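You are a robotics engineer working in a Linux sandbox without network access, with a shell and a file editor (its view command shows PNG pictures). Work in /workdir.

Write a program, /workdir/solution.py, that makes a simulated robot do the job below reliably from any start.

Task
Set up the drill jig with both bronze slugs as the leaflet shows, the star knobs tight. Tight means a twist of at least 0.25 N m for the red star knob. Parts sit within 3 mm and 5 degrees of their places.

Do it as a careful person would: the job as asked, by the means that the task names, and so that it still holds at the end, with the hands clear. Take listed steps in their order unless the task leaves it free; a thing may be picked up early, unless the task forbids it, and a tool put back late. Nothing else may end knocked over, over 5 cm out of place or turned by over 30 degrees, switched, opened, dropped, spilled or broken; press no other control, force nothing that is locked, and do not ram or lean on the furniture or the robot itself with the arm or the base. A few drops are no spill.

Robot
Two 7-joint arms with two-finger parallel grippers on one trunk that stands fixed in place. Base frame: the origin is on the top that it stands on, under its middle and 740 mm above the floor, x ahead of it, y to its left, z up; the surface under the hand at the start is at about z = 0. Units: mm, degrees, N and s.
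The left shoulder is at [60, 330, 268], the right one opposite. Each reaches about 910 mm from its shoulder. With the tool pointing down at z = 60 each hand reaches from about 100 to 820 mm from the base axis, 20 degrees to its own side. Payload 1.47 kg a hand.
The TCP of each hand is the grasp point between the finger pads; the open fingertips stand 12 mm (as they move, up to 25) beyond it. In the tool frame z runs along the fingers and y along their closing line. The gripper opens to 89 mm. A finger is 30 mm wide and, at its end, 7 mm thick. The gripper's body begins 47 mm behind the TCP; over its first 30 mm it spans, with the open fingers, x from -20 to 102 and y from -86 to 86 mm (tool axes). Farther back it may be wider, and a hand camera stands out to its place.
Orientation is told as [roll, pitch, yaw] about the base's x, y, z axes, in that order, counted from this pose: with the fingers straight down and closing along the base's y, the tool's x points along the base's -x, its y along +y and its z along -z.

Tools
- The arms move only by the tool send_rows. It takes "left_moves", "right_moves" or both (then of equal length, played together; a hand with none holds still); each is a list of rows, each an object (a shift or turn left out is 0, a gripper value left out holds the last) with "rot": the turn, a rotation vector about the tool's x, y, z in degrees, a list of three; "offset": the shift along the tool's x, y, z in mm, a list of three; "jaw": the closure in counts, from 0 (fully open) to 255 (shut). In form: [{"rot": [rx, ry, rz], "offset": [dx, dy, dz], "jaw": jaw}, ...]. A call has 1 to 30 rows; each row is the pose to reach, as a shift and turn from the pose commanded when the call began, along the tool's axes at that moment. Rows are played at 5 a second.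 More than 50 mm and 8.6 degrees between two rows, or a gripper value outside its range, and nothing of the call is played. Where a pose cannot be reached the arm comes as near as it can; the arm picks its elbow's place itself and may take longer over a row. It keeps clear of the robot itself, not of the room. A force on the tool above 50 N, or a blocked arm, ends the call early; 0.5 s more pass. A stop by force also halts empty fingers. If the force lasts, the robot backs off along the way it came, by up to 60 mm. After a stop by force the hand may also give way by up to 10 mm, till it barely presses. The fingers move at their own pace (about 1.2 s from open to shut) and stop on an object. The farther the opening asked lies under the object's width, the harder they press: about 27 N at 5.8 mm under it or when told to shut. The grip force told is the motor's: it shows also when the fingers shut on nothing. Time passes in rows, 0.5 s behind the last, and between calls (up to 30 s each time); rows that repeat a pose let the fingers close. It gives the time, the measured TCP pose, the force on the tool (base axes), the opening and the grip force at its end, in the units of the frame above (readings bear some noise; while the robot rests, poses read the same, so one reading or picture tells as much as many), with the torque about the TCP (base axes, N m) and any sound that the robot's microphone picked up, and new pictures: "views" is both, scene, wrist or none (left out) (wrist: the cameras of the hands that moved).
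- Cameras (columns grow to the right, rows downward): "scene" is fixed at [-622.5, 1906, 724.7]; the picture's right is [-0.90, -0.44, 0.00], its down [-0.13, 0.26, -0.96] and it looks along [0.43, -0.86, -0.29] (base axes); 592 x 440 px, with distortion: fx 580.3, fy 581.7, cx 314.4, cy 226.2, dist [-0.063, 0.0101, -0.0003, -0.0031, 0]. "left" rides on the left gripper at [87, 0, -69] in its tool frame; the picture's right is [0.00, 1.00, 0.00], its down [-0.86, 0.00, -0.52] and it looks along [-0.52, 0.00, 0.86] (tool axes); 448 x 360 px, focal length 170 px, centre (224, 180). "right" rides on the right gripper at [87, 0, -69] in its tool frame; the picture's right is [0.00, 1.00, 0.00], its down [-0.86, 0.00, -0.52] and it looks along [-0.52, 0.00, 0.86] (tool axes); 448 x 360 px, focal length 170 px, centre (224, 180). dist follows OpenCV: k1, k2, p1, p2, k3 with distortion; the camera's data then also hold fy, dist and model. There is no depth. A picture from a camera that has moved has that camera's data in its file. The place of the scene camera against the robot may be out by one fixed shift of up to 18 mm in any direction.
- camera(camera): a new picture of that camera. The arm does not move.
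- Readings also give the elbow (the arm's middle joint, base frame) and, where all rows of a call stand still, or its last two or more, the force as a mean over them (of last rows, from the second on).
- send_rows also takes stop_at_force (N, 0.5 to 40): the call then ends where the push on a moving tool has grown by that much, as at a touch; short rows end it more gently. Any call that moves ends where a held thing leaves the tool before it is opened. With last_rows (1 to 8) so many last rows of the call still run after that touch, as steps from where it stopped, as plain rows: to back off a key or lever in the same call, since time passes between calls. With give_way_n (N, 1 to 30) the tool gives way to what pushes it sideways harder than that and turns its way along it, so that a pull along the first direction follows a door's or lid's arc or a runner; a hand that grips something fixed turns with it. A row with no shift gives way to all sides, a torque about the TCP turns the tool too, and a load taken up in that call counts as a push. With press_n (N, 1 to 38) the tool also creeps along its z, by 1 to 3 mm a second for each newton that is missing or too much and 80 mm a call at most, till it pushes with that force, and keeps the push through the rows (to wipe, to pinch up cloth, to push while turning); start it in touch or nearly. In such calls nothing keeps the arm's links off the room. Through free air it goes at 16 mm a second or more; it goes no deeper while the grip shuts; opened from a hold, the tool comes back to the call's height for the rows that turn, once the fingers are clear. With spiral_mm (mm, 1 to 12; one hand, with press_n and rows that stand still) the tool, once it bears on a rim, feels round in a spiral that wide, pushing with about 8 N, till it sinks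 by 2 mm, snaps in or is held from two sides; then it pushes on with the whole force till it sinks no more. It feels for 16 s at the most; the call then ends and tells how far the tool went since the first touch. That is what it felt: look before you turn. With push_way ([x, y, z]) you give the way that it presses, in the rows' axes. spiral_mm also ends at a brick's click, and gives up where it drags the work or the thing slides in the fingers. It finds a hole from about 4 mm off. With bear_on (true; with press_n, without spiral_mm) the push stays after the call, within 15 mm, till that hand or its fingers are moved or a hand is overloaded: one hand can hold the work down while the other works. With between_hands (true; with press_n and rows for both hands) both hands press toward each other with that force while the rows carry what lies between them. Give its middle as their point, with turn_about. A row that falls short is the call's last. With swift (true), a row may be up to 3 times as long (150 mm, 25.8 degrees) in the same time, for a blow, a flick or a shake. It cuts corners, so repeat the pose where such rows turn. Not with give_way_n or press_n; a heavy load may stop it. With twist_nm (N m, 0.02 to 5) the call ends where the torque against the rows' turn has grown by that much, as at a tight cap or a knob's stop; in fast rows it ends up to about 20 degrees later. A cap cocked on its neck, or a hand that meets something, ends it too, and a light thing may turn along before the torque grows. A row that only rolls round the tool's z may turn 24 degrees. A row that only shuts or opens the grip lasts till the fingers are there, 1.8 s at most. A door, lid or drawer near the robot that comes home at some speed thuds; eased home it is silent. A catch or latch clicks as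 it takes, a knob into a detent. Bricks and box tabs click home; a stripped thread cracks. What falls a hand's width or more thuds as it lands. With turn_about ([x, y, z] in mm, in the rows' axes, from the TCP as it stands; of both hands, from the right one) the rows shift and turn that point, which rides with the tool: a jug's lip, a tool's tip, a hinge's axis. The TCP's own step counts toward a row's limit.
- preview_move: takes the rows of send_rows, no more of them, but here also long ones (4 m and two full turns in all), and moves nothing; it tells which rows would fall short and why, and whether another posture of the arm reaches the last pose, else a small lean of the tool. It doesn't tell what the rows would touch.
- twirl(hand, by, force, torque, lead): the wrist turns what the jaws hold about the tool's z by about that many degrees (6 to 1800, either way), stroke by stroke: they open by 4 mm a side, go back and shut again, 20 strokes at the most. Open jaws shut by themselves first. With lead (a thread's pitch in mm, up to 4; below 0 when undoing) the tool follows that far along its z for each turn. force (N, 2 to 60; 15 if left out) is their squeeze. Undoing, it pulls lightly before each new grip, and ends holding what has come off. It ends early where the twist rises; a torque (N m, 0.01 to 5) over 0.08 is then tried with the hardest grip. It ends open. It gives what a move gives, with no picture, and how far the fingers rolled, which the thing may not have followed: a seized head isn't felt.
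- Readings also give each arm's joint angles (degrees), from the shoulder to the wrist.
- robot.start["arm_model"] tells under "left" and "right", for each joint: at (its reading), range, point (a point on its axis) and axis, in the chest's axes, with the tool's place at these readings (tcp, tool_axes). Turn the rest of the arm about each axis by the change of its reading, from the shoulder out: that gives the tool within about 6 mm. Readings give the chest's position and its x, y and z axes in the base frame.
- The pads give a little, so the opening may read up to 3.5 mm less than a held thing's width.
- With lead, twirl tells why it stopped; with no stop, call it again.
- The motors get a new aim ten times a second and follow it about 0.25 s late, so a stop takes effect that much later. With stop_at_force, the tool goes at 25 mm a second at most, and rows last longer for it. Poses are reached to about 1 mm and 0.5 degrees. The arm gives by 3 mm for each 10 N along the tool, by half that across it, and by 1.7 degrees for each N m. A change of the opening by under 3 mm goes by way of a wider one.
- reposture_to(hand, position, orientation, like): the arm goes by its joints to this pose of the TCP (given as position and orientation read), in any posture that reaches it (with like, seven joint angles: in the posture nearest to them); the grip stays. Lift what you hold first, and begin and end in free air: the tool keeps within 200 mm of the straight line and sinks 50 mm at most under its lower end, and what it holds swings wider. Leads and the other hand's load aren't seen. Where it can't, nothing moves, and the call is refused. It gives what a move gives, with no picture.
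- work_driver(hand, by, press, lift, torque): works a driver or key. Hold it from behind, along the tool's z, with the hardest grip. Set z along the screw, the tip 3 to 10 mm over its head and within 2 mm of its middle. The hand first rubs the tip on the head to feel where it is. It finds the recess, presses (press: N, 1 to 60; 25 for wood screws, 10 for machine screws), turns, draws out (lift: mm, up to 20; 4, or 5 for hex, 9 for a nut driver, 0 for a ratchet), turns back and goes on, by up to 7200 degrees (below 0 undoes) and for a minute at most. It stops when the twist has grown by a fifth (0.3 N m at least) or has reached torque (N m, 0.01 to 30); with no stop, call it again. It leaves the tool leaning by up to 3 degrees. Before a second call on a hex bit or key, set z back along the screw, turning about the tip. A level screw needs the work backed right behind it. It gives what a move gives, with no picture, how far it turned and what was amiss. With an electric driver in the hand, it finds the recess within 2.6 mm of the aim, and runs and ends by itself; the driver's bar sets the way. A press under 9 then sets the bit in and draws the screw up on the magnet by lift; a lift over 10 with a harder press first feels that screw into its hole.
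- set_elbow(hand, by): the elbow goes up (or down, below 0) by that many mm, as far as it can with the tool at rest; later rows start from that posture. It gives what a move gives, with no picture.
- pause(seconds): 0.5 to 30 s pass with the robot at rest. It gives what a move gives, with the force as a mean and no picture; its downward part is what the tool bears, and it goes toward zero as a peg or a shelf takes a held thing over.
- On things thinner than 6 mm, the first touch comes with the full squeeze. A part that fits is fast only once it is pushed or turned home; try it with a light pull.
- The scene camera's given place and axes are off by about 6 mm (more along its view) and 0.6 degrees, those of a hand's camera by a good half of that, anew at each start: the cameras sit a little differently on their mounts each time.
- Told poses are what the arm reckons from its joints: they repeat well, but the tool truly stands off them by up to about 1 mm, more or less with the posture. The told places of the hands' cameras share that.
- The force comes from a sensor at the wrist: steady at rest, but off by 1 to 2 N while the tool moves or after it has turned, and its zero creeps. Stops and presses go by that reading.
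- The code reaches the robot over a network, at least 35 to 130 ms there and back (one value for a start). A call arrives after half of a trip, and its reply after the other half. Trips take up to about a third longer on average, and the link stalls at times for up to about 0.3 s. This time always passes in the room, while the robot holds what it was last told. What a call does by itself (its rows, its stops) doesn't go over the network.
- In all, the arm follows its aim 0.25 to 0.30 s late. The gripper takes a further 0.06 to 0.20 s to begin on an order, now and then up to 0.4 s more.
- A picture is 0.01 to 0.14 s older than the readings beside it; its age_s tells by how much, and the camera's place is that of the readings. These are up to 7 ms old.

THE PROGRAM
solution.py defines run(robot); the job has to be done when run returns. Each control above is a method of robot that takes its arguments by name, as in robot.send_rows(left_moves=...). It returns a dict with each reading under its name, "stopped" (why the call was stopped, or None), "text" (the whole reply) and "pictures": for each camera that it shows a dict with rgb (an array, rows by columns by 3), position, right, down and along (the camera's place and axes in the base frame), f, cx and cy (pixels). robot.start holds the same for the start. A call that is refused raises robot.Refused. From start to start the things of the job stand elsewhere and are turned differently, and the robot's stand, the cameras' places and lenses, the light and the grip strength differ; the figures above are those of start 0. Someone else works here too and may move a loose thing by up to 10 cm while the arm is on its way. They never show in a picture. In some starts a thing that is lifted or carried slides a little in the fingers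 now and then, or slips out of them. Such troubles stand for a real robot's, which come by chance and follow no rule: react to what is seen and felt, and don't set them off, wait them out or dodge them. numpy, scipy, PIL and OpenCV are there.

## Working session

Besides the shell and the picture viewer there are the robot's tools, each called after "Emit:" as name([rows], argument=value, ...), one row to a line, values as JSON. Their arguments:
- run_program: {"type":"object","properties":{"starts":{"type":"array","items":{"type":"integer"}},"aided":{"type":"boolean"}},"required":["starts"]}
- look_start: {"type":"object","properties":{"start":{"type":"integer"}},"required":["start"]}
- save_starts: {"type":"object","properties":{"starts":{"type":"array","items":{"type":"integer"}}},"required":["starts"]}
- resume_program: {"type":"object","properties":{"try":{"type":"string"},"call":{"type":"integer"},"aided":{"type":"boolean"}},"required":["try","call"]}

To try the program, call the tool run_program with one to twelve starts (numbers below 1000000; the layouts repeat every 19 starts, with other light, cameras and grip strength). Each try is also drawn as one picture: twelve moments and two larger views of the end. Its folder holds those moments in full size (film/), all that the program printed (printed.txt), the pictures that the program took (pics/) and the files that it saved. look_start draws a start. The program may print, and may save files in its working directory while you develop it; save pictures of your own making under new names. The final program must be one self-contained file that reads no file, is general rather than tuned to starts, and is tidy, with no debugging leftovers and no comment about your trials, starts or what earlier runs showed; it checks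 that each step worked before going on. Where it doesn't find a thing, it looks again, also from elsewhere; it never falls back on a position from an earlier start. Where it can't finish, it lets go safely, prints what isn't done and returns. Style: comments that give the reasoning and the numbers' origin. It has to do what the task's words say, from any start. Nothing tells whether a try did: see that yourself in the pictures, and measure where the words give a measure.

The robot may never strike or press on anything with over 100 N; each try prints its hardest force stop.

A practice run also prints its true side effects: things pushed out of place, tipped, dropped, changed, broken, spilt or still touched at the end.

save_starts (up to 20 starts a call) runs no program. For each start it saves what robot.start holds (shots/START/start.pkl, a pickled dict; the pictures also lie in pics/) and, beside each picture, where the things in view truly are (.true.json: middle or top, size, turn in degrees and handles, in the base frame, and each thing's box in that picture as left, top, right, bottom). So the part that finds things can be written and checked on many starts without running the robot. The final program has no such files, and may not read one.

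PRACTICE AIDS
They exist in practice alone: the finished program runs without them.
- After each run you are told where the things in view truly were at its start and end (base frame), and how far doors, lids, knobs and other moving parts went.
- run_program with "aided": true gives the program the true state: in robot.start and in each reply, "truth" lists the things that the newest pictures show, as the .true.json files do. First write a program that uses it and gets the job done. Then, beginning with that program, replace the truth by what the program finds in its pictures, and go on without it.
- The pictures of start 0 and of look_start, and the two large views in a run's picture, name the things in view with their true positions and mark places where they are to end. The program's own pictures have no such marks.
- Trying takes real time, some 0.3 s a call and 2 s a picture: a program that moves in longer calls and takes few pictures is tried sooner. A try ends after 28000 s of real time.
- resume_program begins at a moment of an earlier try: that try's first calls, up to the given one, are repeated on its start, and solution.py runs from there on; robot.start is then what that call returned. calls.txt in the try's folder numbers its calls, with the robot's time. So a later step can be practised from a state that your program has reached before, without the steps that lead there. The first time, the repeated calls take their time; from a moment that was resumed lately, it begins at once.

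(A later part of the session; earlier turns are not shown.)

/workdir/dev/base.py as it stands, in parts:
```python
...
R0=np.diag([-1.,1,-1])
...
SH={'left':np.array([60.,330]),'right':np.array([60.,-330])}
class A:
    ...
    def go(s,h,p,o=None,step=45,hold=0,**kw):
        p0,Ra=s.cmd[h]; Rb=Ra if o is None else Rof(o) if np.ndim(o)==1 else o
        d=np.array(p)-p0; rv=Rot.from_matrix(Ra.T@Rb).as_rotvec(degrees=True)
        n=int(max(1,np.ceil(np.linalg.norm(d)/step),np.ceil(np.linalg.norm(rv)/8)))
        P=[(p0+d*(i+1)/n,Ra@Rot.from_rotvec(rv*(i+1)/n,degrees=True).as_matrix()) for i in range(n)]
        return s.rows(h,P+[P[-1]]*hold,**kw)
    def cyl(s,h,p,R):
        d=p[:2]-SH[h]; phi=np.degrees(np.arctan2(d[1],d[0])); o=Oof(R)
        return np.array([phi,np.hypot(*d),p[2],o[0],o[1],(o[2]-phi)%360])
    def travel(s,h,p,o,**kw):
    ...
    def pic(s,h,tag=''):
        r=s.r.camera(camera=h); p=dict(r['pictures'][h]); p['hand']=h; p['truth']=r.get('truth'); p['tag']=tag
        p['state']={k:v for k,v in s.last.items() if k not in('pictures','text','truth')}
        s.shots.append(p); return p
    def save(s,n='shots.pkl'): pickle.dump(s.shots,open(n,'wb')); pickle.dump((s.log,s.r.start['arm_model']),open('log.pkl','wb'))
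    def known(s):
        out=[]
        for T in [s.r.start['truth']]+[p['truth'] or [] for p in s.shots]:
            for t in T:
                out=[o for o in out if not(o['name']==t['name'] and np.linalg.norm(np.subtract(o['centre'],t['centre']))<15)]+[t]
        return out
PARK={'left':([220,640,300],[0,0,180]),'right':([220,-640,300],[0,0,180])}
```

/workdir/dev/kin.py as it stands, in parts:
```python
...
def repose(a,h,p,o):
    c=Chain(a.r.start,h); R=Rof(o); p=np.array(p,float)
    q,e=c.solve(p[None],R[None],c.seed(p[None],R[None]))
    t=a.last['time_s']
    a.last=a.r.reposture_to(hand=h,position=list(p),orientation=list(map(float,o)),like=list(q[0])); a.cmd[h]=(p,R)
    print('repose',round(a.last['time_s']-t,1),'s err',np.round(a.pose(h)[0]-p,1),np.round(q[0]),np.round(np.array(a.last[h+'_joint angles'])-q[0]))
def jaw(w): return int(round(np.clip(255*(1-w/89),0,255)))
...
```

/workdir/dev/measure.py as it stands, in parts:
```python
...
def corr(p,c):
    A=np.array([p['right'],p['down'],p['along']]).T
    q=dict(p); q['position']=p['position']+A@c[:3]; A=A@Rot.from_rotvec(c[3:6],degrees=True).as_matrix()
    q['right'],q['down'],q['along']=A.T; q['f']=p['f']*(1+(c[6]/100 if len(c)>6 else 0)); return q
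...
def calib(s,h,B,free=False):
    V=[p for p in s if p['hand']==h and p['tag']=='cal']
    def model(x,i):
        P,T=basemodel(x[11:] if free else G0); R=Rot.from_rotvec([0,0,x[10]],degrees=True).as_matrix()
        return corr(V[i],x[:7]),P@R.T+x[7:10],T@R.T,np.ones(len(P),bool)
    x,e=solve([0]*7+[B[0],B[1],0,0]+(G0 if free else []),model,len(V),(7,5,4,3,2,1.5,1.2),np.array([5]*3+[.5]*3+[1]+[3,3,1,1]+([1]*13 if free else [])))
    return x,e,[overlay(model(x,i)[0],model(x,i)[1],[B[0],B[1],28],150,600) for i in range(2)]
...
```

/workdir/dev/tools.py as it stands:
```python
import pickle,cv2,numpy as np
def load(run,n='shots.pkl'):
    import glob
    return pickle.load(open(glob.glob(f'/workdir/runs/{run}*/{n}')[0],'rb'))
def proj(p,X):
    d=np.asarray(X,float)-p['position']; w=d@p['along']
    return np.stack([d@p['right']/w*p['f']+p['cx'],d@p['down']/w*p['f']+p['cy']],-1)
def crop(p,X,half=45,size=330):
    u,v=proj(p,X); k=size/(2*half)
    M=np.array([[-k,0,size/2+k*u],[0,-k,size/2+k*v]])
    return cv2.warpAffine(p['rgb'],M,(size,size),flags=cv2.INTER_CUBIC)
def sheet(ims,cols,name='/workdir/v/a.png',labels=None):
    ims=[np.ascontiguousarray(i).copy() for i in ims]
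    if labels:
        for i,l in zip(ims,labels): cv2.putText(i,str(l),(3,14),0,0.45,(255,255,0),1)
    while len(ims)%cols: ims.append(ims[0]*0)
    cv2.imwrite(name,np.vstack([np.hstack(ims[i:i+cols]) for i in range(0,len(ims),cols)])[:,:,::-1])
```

View /workdir/v/a.png

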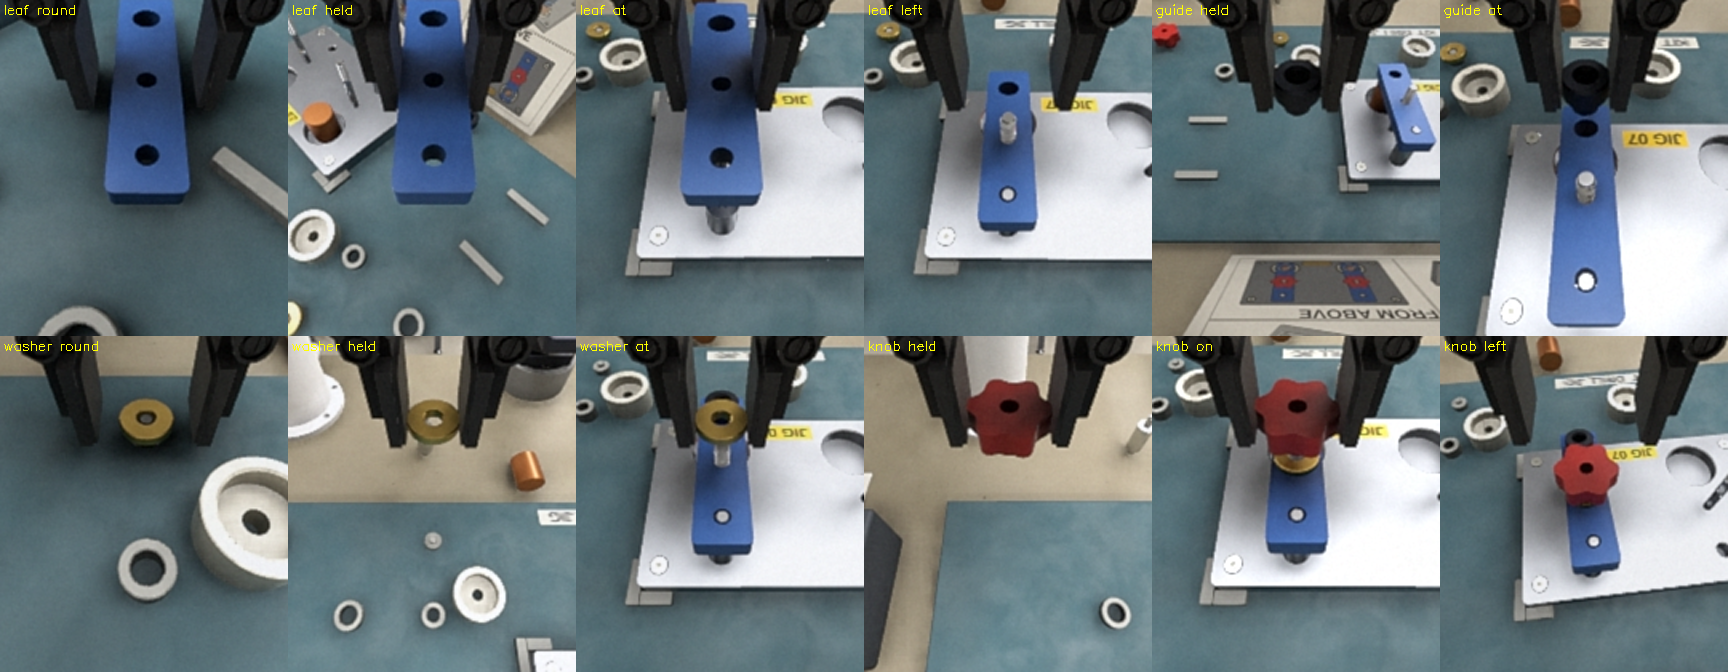

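```bash
cd /workdir; sed -i "s/^    print('repose'/    if a.verbose: print('repose'/" dev/kin.py; cat dev/base.py dev/kin.py > solution.py; cat >> solution.py <<'EOF'
def run(robot):
    a=A(robot); a.verbose=False; t0=time.time()
    B=np.array([t for t in robot.start['truth'] if t['name']=='jig base'][0]['centre']); B[2]=0
    def rad(h,p): return np.linalg.norm(np.array(p[:2])-SH[h])
    def hop(h,p,o):
        p0,R=a.cmd[h]
        if p0[2]<199: a.go(h,[p0[0],p0[1],200])
        try: repose(a,h,[p[0],p[1],max(200,p[2])],o)
        except robot.Refused as e: print('refused',h,np.round(p),str(e)[:90]); return False
        return p[2]>=200 or a.go(h,p,hold=1)
    def phi(h,p): return a.cyl(h,np.array(p,float),R0)[0]
    hop('left',*PARK['left'])
    for h in ('right','left'):
        if h=='left': hop('right',*PARK['right'])
        if rad(h,B)<650:
            hop(h,B+[0,0,200],[0,0,45+phi(h,B)])
            for k,ps in enumerate((45,135,225,315)):
                a.travel(h,B+[0,0,170 if k%2 else 130],[0,0,ps+phi(h,B)]); a.pic(h,'cal')
        for xr,yaw,sg in ((-170,90,1),(40,-90,-1)):
            first=True
            for yr in np.arange(-420,421,105)[::sg]:
                p=B+[xr,yr+sg*30,150]
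                if min(SH,key=lambda g:rad(g,p))!=h: continue
                d=p[:2]-SH[h]; p[:2]=SH[h]+d*max(1,260/np.linalg.norm(d))
                if first: first=not hop(h,p,[0,0,yaw])
                else: a.travel(h,p,[0,0,yaw])
                a.pic(h,'survey')
    things=[t for t in a.known() if t['name'].split()[-1] in ('ring','slug','pillar','leaf','guide','washer','knob')]
    def arm(p):
        c=[h for h in SH if 215<rad(h,p)<700]
        return min(c,key=lambda h:abs(rad(h,p)-420)) if c else None
    for h in ('left','right'):
        if h=='right': hop('left',*PARK['left'])
        for i,t in enumerate(sorted([t for t in things if arm(t['centre'])==h],key=lambda t:t['centre'][1])):
            c=np.array(t['centre']); z=130 if (abs(c[0]-B[0])<120 and abs(c[1]-B[1])<130) else 112
            for k,ps in enumerate((135,225) if i%2 else (225,135)):
                o=[0,0,ps+phi(h,c)]
                if k==0 and not hop(h,[c[0],c[1],z],o): break
                if k: a.travel(h,[c[0],c[1],z],o)
                a.pic(h,('close',t))
    print('done',round(time.time()-t0),len(a.shots),len(things),[t['centre'] for t in things if not arm(t['centre'])])
    a.save()
EOF
cp solution.py dev/collect.py
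```

```text
(no output)
```

Emit:
run_program(starts=[20,21,22,23,24,25,26,27,28], aided=true)

```text
start 20: the program ran to its end; ended at 186 s after 145 calls; force stops 0; side effects: none; picture: runs/008_start20/film.png
truly, at the start (base frame, mm): white seat ring middle [453.0, 214.0, 19.0], turned -143.0 degrees; bronze slug middle [252.0, 128.0, 26.0], turned -143.0 degrees; rest pillar middle [114.0, 35.0, 31.0], turned -116.0 degrees; blue jig leaf middle [301.0, 362.0, 14.0], turned -110.0 degrees; black drill guide middle [382.0, 296.0, 19.0], turned -136.0 degrees; thick washer middle [255.0, 205.0, 18.0], turned -90.0 degrees; white seat ring middle [190.0, -143.0, 15.0], turned 127.0 degrees; bronze slug middle [373.0, 197.0, 26.0], turned 174.0 degrees; rest pillar middle [437.0, -303.0, 39.0], turned 61.0 degrees; blue jig leaf middle [356.0, -139.0, 14.0], turned -149.0 degrees; black drill guide middle [213.0, 4.0, 19.0], turned 172.0 degrees; thick washer middle [255.0, -145.0, 18.0], turned -90.0 degrees; red star knob middle [164.0, 150.0, 12.0], turned 75.0 degrees; red star knob middle [84.0, -172.0, 12.0], turned 20.0 degrees; jig base middle [410.0, 30.0, 51.0], turned -90.0 degrees; jig kit board middle [370.0, 30.0, 10.0], turned -90.0 degrees
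truly, at the end (base frame, mm): white seat ring middle [453.0, 214.0, 19.0], turned -143.0 degrees; bronze slug middle [252.0, 128.0, 26.0], turned -143.0 degrees; rest pillar middle [114.0, 35.0, 31.0], turned -116.0 degrees; blue jig leaf middle [301.0, 362.0, 14.0], turned -110.0 degrees; black drill guide middle [382.0, 296.0, 19.0], turned -136.0 degrees; thick washer middle [255.0, 205.0, 18.0], turned -90.0 degrees; white seat ring middle [190.0, -143.0, 15.0], turned 127.0 degrees; bronze slug middle [373.0, 197.0, 26.0], turned 174.0 degrees; rest pillar middle [437.0, -303.0, 39.0], turned 61.0 degrees; blue jig leaf middle [356.0, -139.0, 14.0], turned -149.0 degrees; black drill guide middle [213.0, 4.0, 19.0], turned 172.0 degrees; thick washer middle [255.0, -145.0, 18.0], turned -90.0 degrees; red star knob middle [164.0, 150.0, 12.0], turned 75.0 degrees; red star knob middle [84.0, -172.0, 12.0], turned 20.0 degrees; jig kit board middle [370.0, 30.0, 10.0], turned -90.0 degrees; jig base middle [410.0, 30.0, 51.0], turned -90.0 degrees
truly, parts that move: brown mailer left wall top turns from 90 (shut) to 0 (open) degrees: 0 at the start, 0 to 0 on the way, 0 at the end
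refused left [  84. -172.  112.] it found no way there; nothing moved
done 213 52 14 []

start 21: the program ran to its end; ended at 171 s after 136 calls; force stops 0; side effects: none; picture: runs/008_start21/film.png
truly, at the start (base frame, mm): white seat ring middle [278.0, -32.0, 19.0], turned 42.0 degrees; bronze slug middle [509.0, -46.0, 26.0], turned -61.0 degrees; rest pillar middle [450.0, 302.0, 39.0], turned 148.0 degrees; blue jig leaf middle [386.0, 309.0, 14.0], turned -17.0 degrees; black drill guide middle [326.0, 258.0, 19.0], turned 100.0 degrees; thick washer middle [255.0, 155.0, 18.0], turned -90.0 degrees; white seat ring middle [283.0, -335.0, 19.0], turned 153.0 degrees; bronze slug middle [178.0, -22.0, 18.0], turned -3.0 degrees; rest pillar middle [219.0, -295.0, 39.0], turned 23.0 degrees; blue jig leaf middle [481.0, -197.0, 14.0], turned -156.0 degrees; black drill guide middle [218.0, -186.0, 19.0], turned 2.0 degrees; thick washer middle [255.0, -195.0, 18.0], turned -90.0 degrees; red star knob middle [187.0, 162.0, 12.0], turned 111.0 degrees; red star knob middle [186.0, -116.0, 14.0], turned 118.0 degrees; jig base middle [410.0, -20.0, 51.0], turned -90.0 degrees; drill jig leaflet middle [642.0, -9.0, 133.0], turned -91.0 degrees
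truly, at the end (base frame, mm): white seat ring middle [278.0, -32.0, 19.0], turned 42.0 degrees; bronze slug middle [509.0, -46.0, 26.0], turned -61.0 degrees; rest pillar middle [450.0, 302.0, 39.0], turned 148.0 degrees; blue jig leaf middle [386.0, 309.0, 14.0], turned -17.0 degrees; black drill guide middle [326.0, 258.0, 19.0], turned 100.0 degrees; thick washer middle [255.0, 155.0, 18.0], turned -90.0 degrees; white seat ring middle [283.0, -335.0, 19.0], turned 153.0 degrees; bronze slug middle [178.0, -22.0, 18.0], turned -3.0 degrees; rest pillar middle [219.0, -295.0, 39.0], turned 23.0 degrees; blue jig leaf middle [481.0, -197.0, 14.0], turned -156.0 degrees; black drill guide middle [218.0, -186.0, 19.0], turned 2.0 degrees; thick washer middle [255.0, -195.0, 18.0], turned -90.0 degrees; red star knob middle [187.0, 162.0, 12.0], turned 111.0 degrees; red star knob middle [186.0, -116.0, 14.0], turned 118.0 degrees; jig kit board middle [370.0, -20.0, 10.0], turned -90.0 degrees; jig base middle [410.0, -20.0, 51.0], turned -90.0 degrees
refused left [ 219. -295.  112.] it found no way there; nothing moved
refused left [ 218. -186.  112.] it found no way there; nothing moved
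refused right [187. 162. 112.] it found no way there; nothing moved
done 194 48 14 []

start 22: the program ran to its end; ended at 180 s after 136 calls; force stops 0; side effects: none; picture: runs/008_start22/film.png
truly, at the start (base frame, mm): white seat ring middle [87.0, 174.0, 11.0], turned -58.0 degrees; bronze slug middle [145.0, 11.0, 18.0], turned 119.0 degrees; rest pillar middle [140.0, -93.0, 31.0], turned -61.0 degrees; blue jig leaf middle [469.0, 259.0, 18.0], turned 9.0 degrees; black drill guide middle [396.0, 240.0, 19.0], turned -128.0 degrees; thick washer middle [255.0, 105.0, 18.0], turned -90.0 degrees; white seat ring middle [165.0, -164.0, 11.0], turned -162.0 degrees; bronze slug middle [301.0, -87.0, 26.0], turned -169.0 degrees; rest pillar middle [346.0, -203.0, 39.0], turned 174.0 degrees; blue jig leaf middle [457.0, -374.0, 14.0], turned -94.0 degrees; black drill guide middle [321.0, -423.0, 19.0], turned -114.0 degrees; thick washer middle [255.0, -245.0, 18.0], turned -90.0 degrees; red star knob middle [253.0, -31.0, 20.0], turned 78.0 degrees; red star knob middle [211.0, -332.0, 20.0], turned -174.0 degrees; jig base middle [410.0, -70.0, 51.0], turned -90.0 degrees; jig kit board middle [370.0, -70.0, 10.0], turned -90.0 degrees
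truly, at the end (base frame, mm): white seat ring middle [87.0, 174.0, 11.0], turned -58.0 degrees; bronze slug middle [145.0, 11.0, 18.0], turned 119.0 degrees; rest pillar middle [140.0, -93.0, 31.0], turned -61.0 degrees; blue jig leaf middle [469.0, 259.0, 18.0], turned 9.0 degrees; black drill guide middle [396.0, 240.0, 19.0], turned -128.0 degrees; thick washer middle [255.0, 105.0, 18.0], turned -90.0 degrees; white seat ring middle [165.0, -164.0, 11.0], turned -162.0 degrees; bronze slug middle [301.0, -87.0, 26.0], turned -169.0 degrees; rest pillar middle [346.0, -203.0, 39.0], turned 174.0 degrees; blue jig leaf middle [457.0, -374.0, 14.0], turned -94.0 degrees; black drill guide middle [321.0, -423.0, 19.0], turned -114.0 degrees; thick washer middle [255.0, -245.0, 18.0], turned -90.0 degrees; red star knob middle [253.0, -31.0, 20.0], turned 78.0 degrees; red star knob middle [211.0, -332.0, 20.0], turned -174.0 degrees; jig kit board middle [370.0, -70.0, 10.0], turned -90.0 degrees; jig base middle [410.0, -70.0, 51.0], turned -90.0 degrees
refused left [ 211. -332.  112.] it found no way there; nothing moved
refused left [ 165. -164.  112.] it found no way there; nothing moved
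refused right [ 87. 174. 112.] it found no way there; nothing moved
done 209 48 14 []

start 23: the program ran to its end; ended at 160 s after 125 calls; force stops 0; side effects: none; picture: runs/008_start23/film.png
truly, at the start (base frame, mm): white seat ring middle [453.0, 130.0, 19.0], turned -78.0 degrees; bronze slug middle [262.0, 330.0, 26.0], turned 4.0 degrees; rest pillar middle [431.0, 226.0, 39.0], turned -127.0 degrees; blue jig leaf middle [408.0, 310.0, 17.0], turned -13.0 degrees; black drill guide middle [350.0, 306.0, 19.0], turned 133.0 degrees; thick washer middle [205.0, 155.0, 18.0], turned -90.0 degrees; white seat ring middle [243.0, -359.0, 19.0], turned -155.0 degrees; rest pillar middle [216.0, 39.0, 39.0], turned 93.0 degrees; blue jig leaf middle [439.0, -347.0, 14.0], turned 87.0 degrees; black drill guide middle [179.0, -303.0, 19.0], turned -39.0 degrees; thick washer middle [205.0, -195.0, 18.0], turned -90.0 degrees; red star knob middle [204.0, -45.0, 20.0], turned -154.0 degrees; red star knob middle [319.0, -310.0, 20.0], turned -106.0 degrees; jig base middle [360.0, -20.0, 51.0], turned -90.0 degrees; drill jig leaflet middle [591.0, -28.0, 133.0], turned -90.0 degrees; jig kit board middle [320.0, -20.0, 10.0], turned -90.0 degrees
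truly, at the end (base frame, mm): white seat ring middle [453.0, 130.0, 19.0], turned -78.0 degrees; bronze slug middle [262.0, 330.0, 26.0], turned 4.0 degrees; rest pillar middle [431.0, 226.0, 39.0], turned -127.0 degrees; blue jig leaf middle [408.0, 310.0, 17.0], turned -13.0 degrees; black drill guide middle [350.0, 306.0, 19.0], turned 133.0 degrees; thick washer middle [205.0, 155.0, 18.0], turned -90.0 degrees; white seat ring middle [243.0, -359.0, 19.0], turned -155.0 degrees; bronze slug middle [77.0, -158.0, 18.0], turned -78.0 degrees; rest pillar middle [216.0, 39.0, 39.0], turned 93.0 degrees; blue jig leaf middle [439.0, -347.0, 14.0], turned 87.0 degrees; black drill guide middle [179.0, -303.0, 19.0], turned -39.0 degrees; thick washer middle [205.0, -195.0, 18.0], turned -90.0 degrees; red star knob middle [204.0, -45.0, 20.0], turned -154.0 degrees; red star knob middle [319.0, -310.0, 20.0], turned -106.0 degrees; jig kit board middle [320.0, -20.0, 10.0], turned -90.0 degrees; jig base middle [360.0, -20.0, 51.0], turned -90.0 degrees
truly, parts that move: brown mailer left lid wing turns from 90 (shut) to 0 (open) degrees: 0 at the start, 0 to 0 on the way, 0 at the end; brown mailer left back ear turns from 90 (shut) to 0 (open) degrees: 0 at the start, 0 to 0 on the way, 0 at the end
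refused left [ 179. -303.  112.] it found no way there; nothing moved
refused left [ 205. -195.  112.] it found no way there; nothing moved
refused left [  77. -158.  112.] it found no way there; nothing moved
refused right [262. 330. 112.] it found no way there; nothing moved
done 181 44 14 [[243.0, -359.0, 19.0]]

start 24: the program ran to its end; ended at 183 s after 141 calls; force stops 0; side effects: none; picture: runs/008_start24/film.png
truly, at the start (base frame, mm): white seat ring middle [222.0, 72.0, 19.0], turned -162.0 degrees; bronze slug middle [241.0, 287.0, 26.0], turned -156.0 degrees; rest pillar middle [303.0, 5.0, 39.0], turned -116.0 degrees; blue jig leaf middle [541.0, 287.0, 13.0], turned 111.0 degrees; black drill guide middle [110.0, 110.0, 11.0], turned -42.0 degrees; thick washer middle [255.0, 205.0, 18.0], turned -90.0 degrees; white seat ring middle [442.0, -136.0, 19.0], turned 177.0 degrees; bronze slug middle [376.0, -214.0, 26.0], turned 55.0 degrees; rest pillar middle [148.0, 27.0, 31.0], turned 82.0 degrees; blue jig leaf middle [253.0, -318.0, 14.0], turned 98.0 degrees; black drill guide middle [312.0, 120.0, 19.0], turned -49.0 degrees; thick washer middle [255.0, -145.0, 18.0], turned -90.0 degrees; red star knob middle [146.0, 233.0, 12.0], turned 42.0 degrees; red star knob middle [439.0, -303.0, 20.0], turned 135.0 degrees; jig base middle [410.0, 30.0, 51.0], turned -90.0 degrees; drill jig leaflet middle [638.0, 30.0, 133.0], turned -90.0 degrees
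truly, at the end (base frame, mm): white seat ring middle [222.0, 72.0, 19.0], turned -162.0 degrees; bronze slug middle [241.0, 287.0, 26.0], turned -156.0 degrees; rest pillar middle [303.0, 5.0, 39.0], turned -116.0 degrees; blue jig leaf middle [541.0, 287.0, 13.0], turned 111.0 degrees; black drill guide middle [110.0, 110.0, 11.0], turned -42.0 degrees; thick washer middle [255.0, 205.0, 18.0], turned -90.0 degrees; white seat ring middle [442.0, -136.0, 19.0], turned 177.0 degrees; bronze slug middle [376.0, -214.0, 26.0], turned 55.0 degrees; rest pillar middle [148.0, 27.0, 31.0], turned 82.0 degrees; blue jig leaf middle [253.0, -318.0, 14.0], turned 98.0 degrees; black drill guide middle [312.0, 120.0, 19.0], turned -49.0 degrees; thick washer middle [255.0, -145.0, 18.0], turned -90.0 degrees; red star knob middle [146.0, 233.0, 12.0], turned 42.0 degrees; red star knob middle [439.0, -303.0, 20.0], turned 135.0 degrees; jig kit board middle [370.0, 30.0, 10.0], turned -90.0 degrees; jig base middle [410.0, 30.0, 51.0], turned -90.0 degrees
truly, parts that move: brown mailer left back ear turns from 90 (shut) to 0 (open) degrees: 0 at the start, 0 to 0 on the way, 0 at the end
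refused right [146. 233. 112.] it found no way there; nothing moved
refused right [241. 287. 112.] it found no way there; nothing moved
done 204 50 14 []

start 25: the program ran to its end; ended at 178 s after 141 calls; force stops 0; side effects: none; picture: runs/008_start25/film.png
truly, at the start (base frame, mm): white seat ring middle [213.0, 15.0, 19.0], turned 55.0 degrees; bronze slug middle [296.0, 50.0, 26.0], turned 154.0 degrees; rest pillar middle [277.0, 100.0, 39.0], turned -117.0 degrees; blue jig leaf middle [476.0, 274.0, 20.0], turned 136.0 degrees; black drill guide middle [361.0, 380.0, 19.0], turned 36.0 degrees; thick washer middle [255.0, 205.0, 18.0], turned -90.0 degrees; white seat ring middle [254.0, -78.0, 19.0], turned -65.0 degrees; bronze slug middle [396.0, -311.0, 26.0], turned 177.0 degrees; rest pillar middle [382.0, -166.0, 39.0], turned 17.0 degrees; blue jig leaf middle [502.0, -239.0, 17.0], turned -112.0 degrees; black drill guide middle [231.0, -298.0, 19.0], turned 6.0 degrees; thick washer middle [255.0, -145.0, 18.0], turned -90.0 degrees; red star knob middle [215.0, 323.0, 20.0], turned 88.0 degrees; red star knob middle [340.0, -282.0, 20.0], turned -70.0 degrees; jig base middle [410.0, 30.0, 51.0], turned -90.0 degrees; jig kit board middle [370.0, 30.0, 10.0], turned -90.0 degrees
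truly, at the end (base frame, mm): white seat ring middle [213.0, 15.0, 19.0], turned 55.0 degrees; bronze slug middle [296.0, 50.0, 26.0], turned 154.0 degrees; rest pillar middle [277.0, 100.0, 39.0], turned -117.0 degrees; blue jig leaf middle [476.0, 274.0, 20.0], turned 136.0 degrees; black drill guide middle [361.0, 380.0, 19.0], turned 36.0 degrees; thick washer middle [255.0, 205.0, 18.0], turned -90.0 degrees; white seat ring middle [254.0, -78.0, 19.0], turned -65.0 degrees; bronze slug middle [396.0, -311.0, 26.0], turned 177.0 degrees; rest pillar middle [382.0, -166.0, 39.0], turned 17.0 degrees; blue jig leaf middle [502.0, -239.0, 17.0], turned -112.0 degrees; black drill guide middle [231.0, -298.0, 19.0], turned 6.0 degrees; thick washer middle [255.0, -145.0, 18.0], turned -90.0 degrees; red star knob middle [215.0, 323.0, 20.0], turned 88.0 degrees; red star knob middle [340.0, -282.0, 20.0], turned -70.0 degrees; jig kit board middle [370.0, 30.0, 10.0], turned -90.0 degrees; jig base middle [410.0, 30.0, 51.0], turned -90.0 degrees
truly, parts that move: brown mailer left wall top turns from 90 (shut) to 0 (open) degrees: 0 at the start, 0 to 0 on the way, 0 at the end
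refused left [ 231. -298.  112.] it found no way there; nothing moved
refused right [215. 323. 112.] it found no way there; nothing moved
done 199 50 14 []

start 26: the program ran to its end; ended at 181 s after 139 calls; force stops 0; side effects: none; picture: runs/008_start26/film.png
truly, at the start (base frame, mm): white seat ring middle [370.0, 346.0, 19.0], turned 127.0 degrees; bronze slug middle [150.0, 260.0, 18.0], turned 102.0 degrees; rest pillar middle [331.0, -103.0, 39.0], turned 22.0 degrees; blue jig leaf middle [391.0, 225.0, 18.0], turned -16.0 degrees; black drill guide middle [169.0, -11.0, 11.0], turned -92.0 degrees; thick washer middle [255.0, 205.0, 18.0], turned -90.0 degrees; white seat ring middle [245.0, -298.0, 19.0], turned -9.0 degrees; bronze slug middle [420.0, -297.0, 26.0], turned -19.0 degrees; rest pillar middle [319.0, 90.0, 39.0], turned -156.0 degrees; blue jig leaf middle [422.0, -203.0, 14.0], turned -170.0 degrees; black drill guide middle [511.0, -12.0, 19.0], turned 69.0 degrees; thick washer middle [255.0, -145.0, 18.0], turned -90.0 degrees; red star knob middle [239.0, 325.0, 20.0], turned 38.0 degrees; red star knob middle [292.0, 2.0, 20.0], turned 57.0 degrees; jig base middle [410.0, 30.0, 51.0], turned -90.0 degrees; jig kit board middle [370.0, 30.0, 10.0], turned -90.0 degrees
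truly, at the end (base frame, mm): white seat ring middle [370.0, 346.0, 19.0], turned 127.0 degrees; bronze slug middle [150.0, 260.0, 18.0], turned 102.0 degrees; rest pillar middle [331.0, -103.0, 39.0], turned 22.0 degrees; blue jig leaf middle [391.0, 225.0, 18.0], turned -16.0 degrees; black drill guide middle [169.0, -11.0, 11.0], turned -92.0 degrees; thick washer middle [255.0, 205.0, 18.0], turned -90.0 degrees; white seat ring middle [245.0, -298.0, 19.0], turned -9.0 degrees; rest pillar middle [319.0, 90.0, 39.0], turned -156.0 degrees; blue jig leaf middle [422.0, -203.0, 14.0], turned -170.0 degrees; black drill guide middle [511.0, -12.0, 19.0], turned 69.0 degrees; thick washer middle [255.0, -145.0, 18.0], turned -90.0 degrees; red star knob middle [239.0, 325.0, 20.0], turned 38.0 degrees; red star knob middle [292.0, 2.0, 20.0], turned 57.0 degrees; jig kit board middle [370.0, 30.0, 10.0], turned -90.0 degrees; jig base middle [410.0, 30.0, 51.0], turned -90.0 degrees; laundry tub middle [555.0, 570.0, 45.0], turned -180.0 degrees
truly, parts that move: brown mailer left back ear turns from 90 (shut) to 0 (open) degrees: 0 at the start, 0 to 0 on the way, 0 at the end
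refused right [150. 260. 112.] it found no way there; nothing moved
done 205 48 14 []

start 27: the program ran to its end; ended at 186 s after 139 calls; force stops 0; side effects: none; picture: runs/008_start27/film.png
truly, at the start (base frame, mm): white seat ring middle [97.0, -117.0, 11.0], turned 170.0 degrees; bronze slug middle [246.0, 236.0, 26.0], turned -118.0 degrees; rest pillar middle [165.0, -125.0, 39.0], turned 21.0 degrees; blue jig leaf middle [416.0, 233.0, 18.0], turned -37.0 degrees; black drill guide middle [389.0, 102.0, 19.0], turned 113.0 degrees; thick washer middle [205.0, 105.0, 18.0], turned -90.0 degrees; white seat ring middle [253.0, -184.0, 19.0], turned 37.0 degrees; bronze slug middle [255.0, -81.0, 26.0], turned -141.0 degrees; rest pillar middle [176.0, -65.0, 39.0], turned -156.0 degrees; blue jig leaf middle [296.0, -414.0, 14.0], turned -157.0 degrees; black drill guide middle [262.0, -25.0, 19.0], turned 64.0 degrees; thick washer middle [205.0, -245.0, 18.0], turned -90.0 degrees; red star knob middle [69.0, 65.0, 12.0], turned -53.0 degrees; red star knob middle [172.0, -395.0, 20.0], turned -115.0 degrees; drill jig leaflet middle [588.0, -70.0, 133.0], turned -90.0 degrees; jig base middle [360.0, -70.0, 51.0], turned -90.0 degrees
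truly, at the end (base frame, mm): white seat ring middle [97.0, -117.0, 11.0], turned 170.0 degrees; bronze slug middle [246.0, 236.0, 26.0], turned -118.0 degrees; rest pillar middle [165.0, -125.0, 39.0], turned 21.0 degrees; blue jig leaf middle [416.0, 233.0, 18.0], turned -37.0 degrees; black drill guide middle [389.0, 102.0, 19.0], turned 113.0 degrees; thick washer middle [205.0, 105.0, 18.0], turned -90.0 degrees; white seat ring middle [253.0, -184.0, 19.0], turned 37.0 degrees; bronze slug middle [255.0, -81.0, 26.0], turned -141.0 degrees; rest pillar middle [176.0, -65.0, 39.0], turned -156.0 degrees; blue jig leaf middle [296.0, -414.0, 14.0], turned -157.0 degrees; black drill guide middle [262.0, -25.0, 19.0], turned 64.0 degrees; red star knob middle [69.0, 65.0, 12.0], turned -53.0 degrees; jig kit board middle [320.0, -70.0, 10.0], turned -90.0 degrees; jig base middle [360.0, -70.0, 51.0], turned -90.0 degrees; blue t-shirt middle [499.0, 467.0, 50.0], its own corners (two of the hem, then the upper outer ends) [[456.0, 368.0, 6.0], [475.0, 400.0, 5.0], [539.0, 370.0, 35.0], [524.0, 370.0, 8.0]], the middle of its top edge [521.0, 525.0, 82.0], 13% lying open; laundry tub middle [505.0, 470.0, 45.0], turned 180.0 degrees
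refused left [ 205. -245.  112.] it found no way there; nothing moved
done 215 50 14 [[172.0, -395.0, 20.0]]

start 28: the program ran to its end; ended at 178 s after 141 calls; force stops 0; side effects: none; picture: runs/008_start28/film.png
truly, at the start (base frame, mm): white seat ring middle [412.0, 189.0, 19.0], turned -66.0 degrees; bronze slug middle [514.0, 278.0, 26.0], turned -86.0 degrees; rest pillar middle [427.0, 383.0, 39.0], turned -49.0 degrees; blue jig leaf middle [203.0, 317.0, 12.0], turned -178.0 degrees; black drill guide middle [278.0, 339.0, 19.0], turned 142.0 degrees; thick washer middle [255.0, 205.0, 18.0], turned -90.0 degrees; white seat ring middle [357.0, -322.0, 19.0], turned 39.0 degrees; bronze slug middle [235.0, -45.0, 26.0], turned -45.0 degrees; rest pillar middle [513.0, 143.0, 39.0], turned 152.0 degrees; blue jig leaf middle [238.0, 46.0, 14.0], turned -154.0 degrees; black drill guide middle [436.0, -259.0, 19.0], turned -138.0 degrees; thick washer middle [255.0, -145.0, 18.0], turned -90.0 degrees; red star knob middle [212.0, 139.0, 20.0], turned -9.0 degrees; red star knob middle [143.0, -106.0, 12.0], turned -6.0 degrees; jig base middle [410.0, 30.0, 51.0], turned -90.0 degrees; jig kit board middle [370.0, 30.0, 10.0], turned -90.0 degrees
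truly, at the end (base frame, mm): white seat ring middle [412.0, 189.0, 19.0], turned -66.0 degrees; bronze slug middle [514.0, 278.0, 26.0], turned -86.0 degrees; rest pillar middle [427.0, 383.0, 39.0], turned -49.0 degrees; blue jig leaf middle [203.0, 317.0, 12.0], turned -178.0 degrees; black drill guide middle [278.0, 339.0, 19.0], turned 142.0 degrees; thick washer middle [255.0, 205.0, 18.0], turned -90.0 degrees; white seat ring middle [357.0, -322.0, 19.0], turned 39.0 degrees; bronze slug middle [235.0, -45.0, 26.0], turned -45.0 degrees; rest pillar middle [513.0, 143.0, 39.0], turned 152.0 degrees; blue jig leaf middle [238.0, 46.0, 14.0], turned -154.0 degrees; black drill guide middle [436.0, -259.0, 19.0], turned -138.0 degrees; thick washer middle [255.0, -145.0, 18.0], turned -90.0 degrees; red star knob middle [212.0, 139.0, 20.0], turned -9.0 degrees; red star knob middle [143.0, -106.0, 12.0], turned -6.0 degrees; jig kit board middle [370.0, 30.0, 10.0], turned -90.0 degrees; jig base middle [410.0, 30.0, 51.0], turned -90.0 degrees
truly, parts that move: brown mailer left wall top turns from 90 (shut) to 0 (open) degrees: 0 at the start, 0 to 0 on the way, 0 at the end
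refused right [255. 205. 112.] it found no way there; nothing moved
refused right [203. 317. 112.] it found no way there; nothing moved
done 199 50 14 []
```

```bash
cd /workdir
mkdir -p src; cat > src/10_head.py <<'EOF'
"""Sets up the drill jig as its leaflet shows.

The leaflet's steps: rest pillars and seat rings, slugs, leaves, drill guides, washers, star knobs.
The program finds the jig, calibrates the hand cameras on it and surveys the bench. For each part
it then looks closely, stands the part up if it has tipped over, picks it, checks it in the hand,
feels it into its place and checks it there. Units are mm, degrees and N, in the base frame.
"""
import itertools

import cv2
import numpy as np
from scipy import ndimage
from scipy.spatial.transform import Rotation

UP = np.array([0., 0., 1.])
TOOL_DOWN = np.diag([-1., 1., -1.])     # the tool's axes at orientation [0, 0, 0]
SIDES = ('left', 'right')


# ---------------------------------------------------------------------------- poses

def turn(vector):
    """Rotation matrix of a rotation vector in degrees."""
    return Rotation.from_rotvec(vector, degrees=True).as_matrix()


def turn_of(R):
    return Rotation.from_matrix(R).as_rotvec(degrees=True)


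def tool_axes(orientation):
    return Rotation.from_euler('xyz', orientation, degrees=True).as_matrix() @ TOOL_DOWN


def orientation_of(R):
    return Rotation.from_matrix(R @ TOOL_DOWN).as_euler('xyz', degrees=True)


def unit(v):
    return v / (np.linalg.norm(v, axis=-1, keepdims=True) + 1e-12)


def angle_between(a, b):
    return np.degrees(np.arccos(np.clip(unit(a) @ unit(b), -1, 1)))


def heading(v):
    return np.degrees(np.arctan2(v[..., 1], v[..., 0]))


def level(degrees):
    """The level unit vector with this heading."""
    return np.array([np.cos(np.radians(degrees)), np.sin(np.radians(degrees)), 0.])


class Pose:
    """A position p and axes R (as columns)."""

    def __init__(self, p, R=np.eye(3)):
        self.p, self.R = np.array(p, float), np.array(R, float)

    def __matmul__(self, other):
        return Pose(self.outer(other.p), self.R @ other.R)

    def inverse(self):
        return Pose(-self.p @ self.R, self.R.T)

    def outer(self, points):
        return np.asarray(points) @ self.R.T + self.p

    def inner(self, points):
        return (np.asarray(points) - self.p) @ self.R

    def shifted(self, by):
        return Pose(self.p + by, self.R)

    def at_height(self, z):
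        return Pose([self.p[0], self.p[1], z], self.R)

    def nudged(self, step):
        """Shifted by step[:3] and turned about its own origin by step[3:]."""
        return Pose(self.p + step[:3], turn(step[3:]) @ self.R)

    def step_to(self, other):
        return np.concatenate([other.p - self.p, turn_of(other.R @ self.R.T)])

    @property
    def axis(self):
        return self.R[:, 2]

    @property
    def tilt(self):
        return angle_between(self.axis, UP)
EOF
python3 - <<'EOF'
import sys; sys.path.insert(0,'dev')
from measure import *
np.set_printoptions(precision=2,suppress=True,linewidth=200)
for n in (20,21,23,27):
    s=load(f'008_start{n}')
    B=[t for p in s for t in p['truth'] or [] if t['name']=='jig base'][0]['centre']
    X,Y=np.meshgrid(np.arange(-190,110,7.),np.arange(-390,390,7.)); G=np.stack([X+B[0],Y+B[1],8+0*X],-1).reshape(-1,3)
    out=[]
    for p in s[:26:3]:
        uv=proj(p,G); ok=(uv[:,0]>0)&(uv[:,0]<447)&(uv[:,1]>0)&(uv[:,1]<200)&((G-p['position'])@p['along']>0)
        c=p['rgb'][uv[ok,1].astype(int),uv[ok,0].astype(int)]
        out.append(p['hand'][0]+str(np.median(c,0).astype(int)))
    print(n,*out)
# finger outline, in the plane of the finger's face toward the camera
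s=load('004'); x,e,_=calib(load('005_start0'),'right',[410,30]); print(x)
ims=[]
for p in (s[0],s[3],s[5]):
    q=corr(p,x[:7]); st=p['state']; R=Rot.from_euler('xyz',st['right_orientation'],degrees=True).as_matrix()@np.diag([-1.,1,-1])
    Z,Y=np.meshgrid(np.arange(-60,30,1/4),np.arange(-10,100,1/4),indexing='ij')
    uv=proj(q,np.stack([15+0*Y,Y,Z],-1)@R.T+st['right_position']).astype('f4')
    im=(255*(cv2.remap(p['rgb'],uv[...,0],uv[...,1],cv2.INTER_CUBIC)/255)**.5).astype('u1'); im[::40]=im[::40]//2+[127,0,0]; im[:,::40]=im[:,::40]//2+[127,0,0]; ims.append(im)
sheet(ims,3,labels=['w88.8 grid 10mm from y=-10,z=-60','w44','w22.8'])
EOF
```

```text
20 r[ 92 108 113] r[102 121 127] r[ 89 110 116] r[ 83 100 105] l[ 99 122 126] l[ 98 120 123] l[107 132 136] l[106 132 138] l[ 99 122 126]
21 r[125 151 153] r[105 133 138] r[113 144 149] r[ 84 105 110] r[121 152 155] l[122 155 162] l[121 156 161] l[120 159 165] l[109 139 143]
23 r[104 126 137] r[ 98 124 137] r[ 96 121 133] r[ 89 110 120] r[104 128 140] l[111 133 145] l[117 140 150] l[119 141 153] l[115 139 150]
27 r[108 130 142] r[ 98 127 141] r[ 83 107 118] r[ 90 104 113] r[ 95 121 135] l[125 151 165] l[114 145 160] l[109 136 151] l[ 95 120 134]
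[  1.66   1.01  -5.15  -0.28   0.33  -0.4    0.05 409.88  31.86   1.86   0.25]
```

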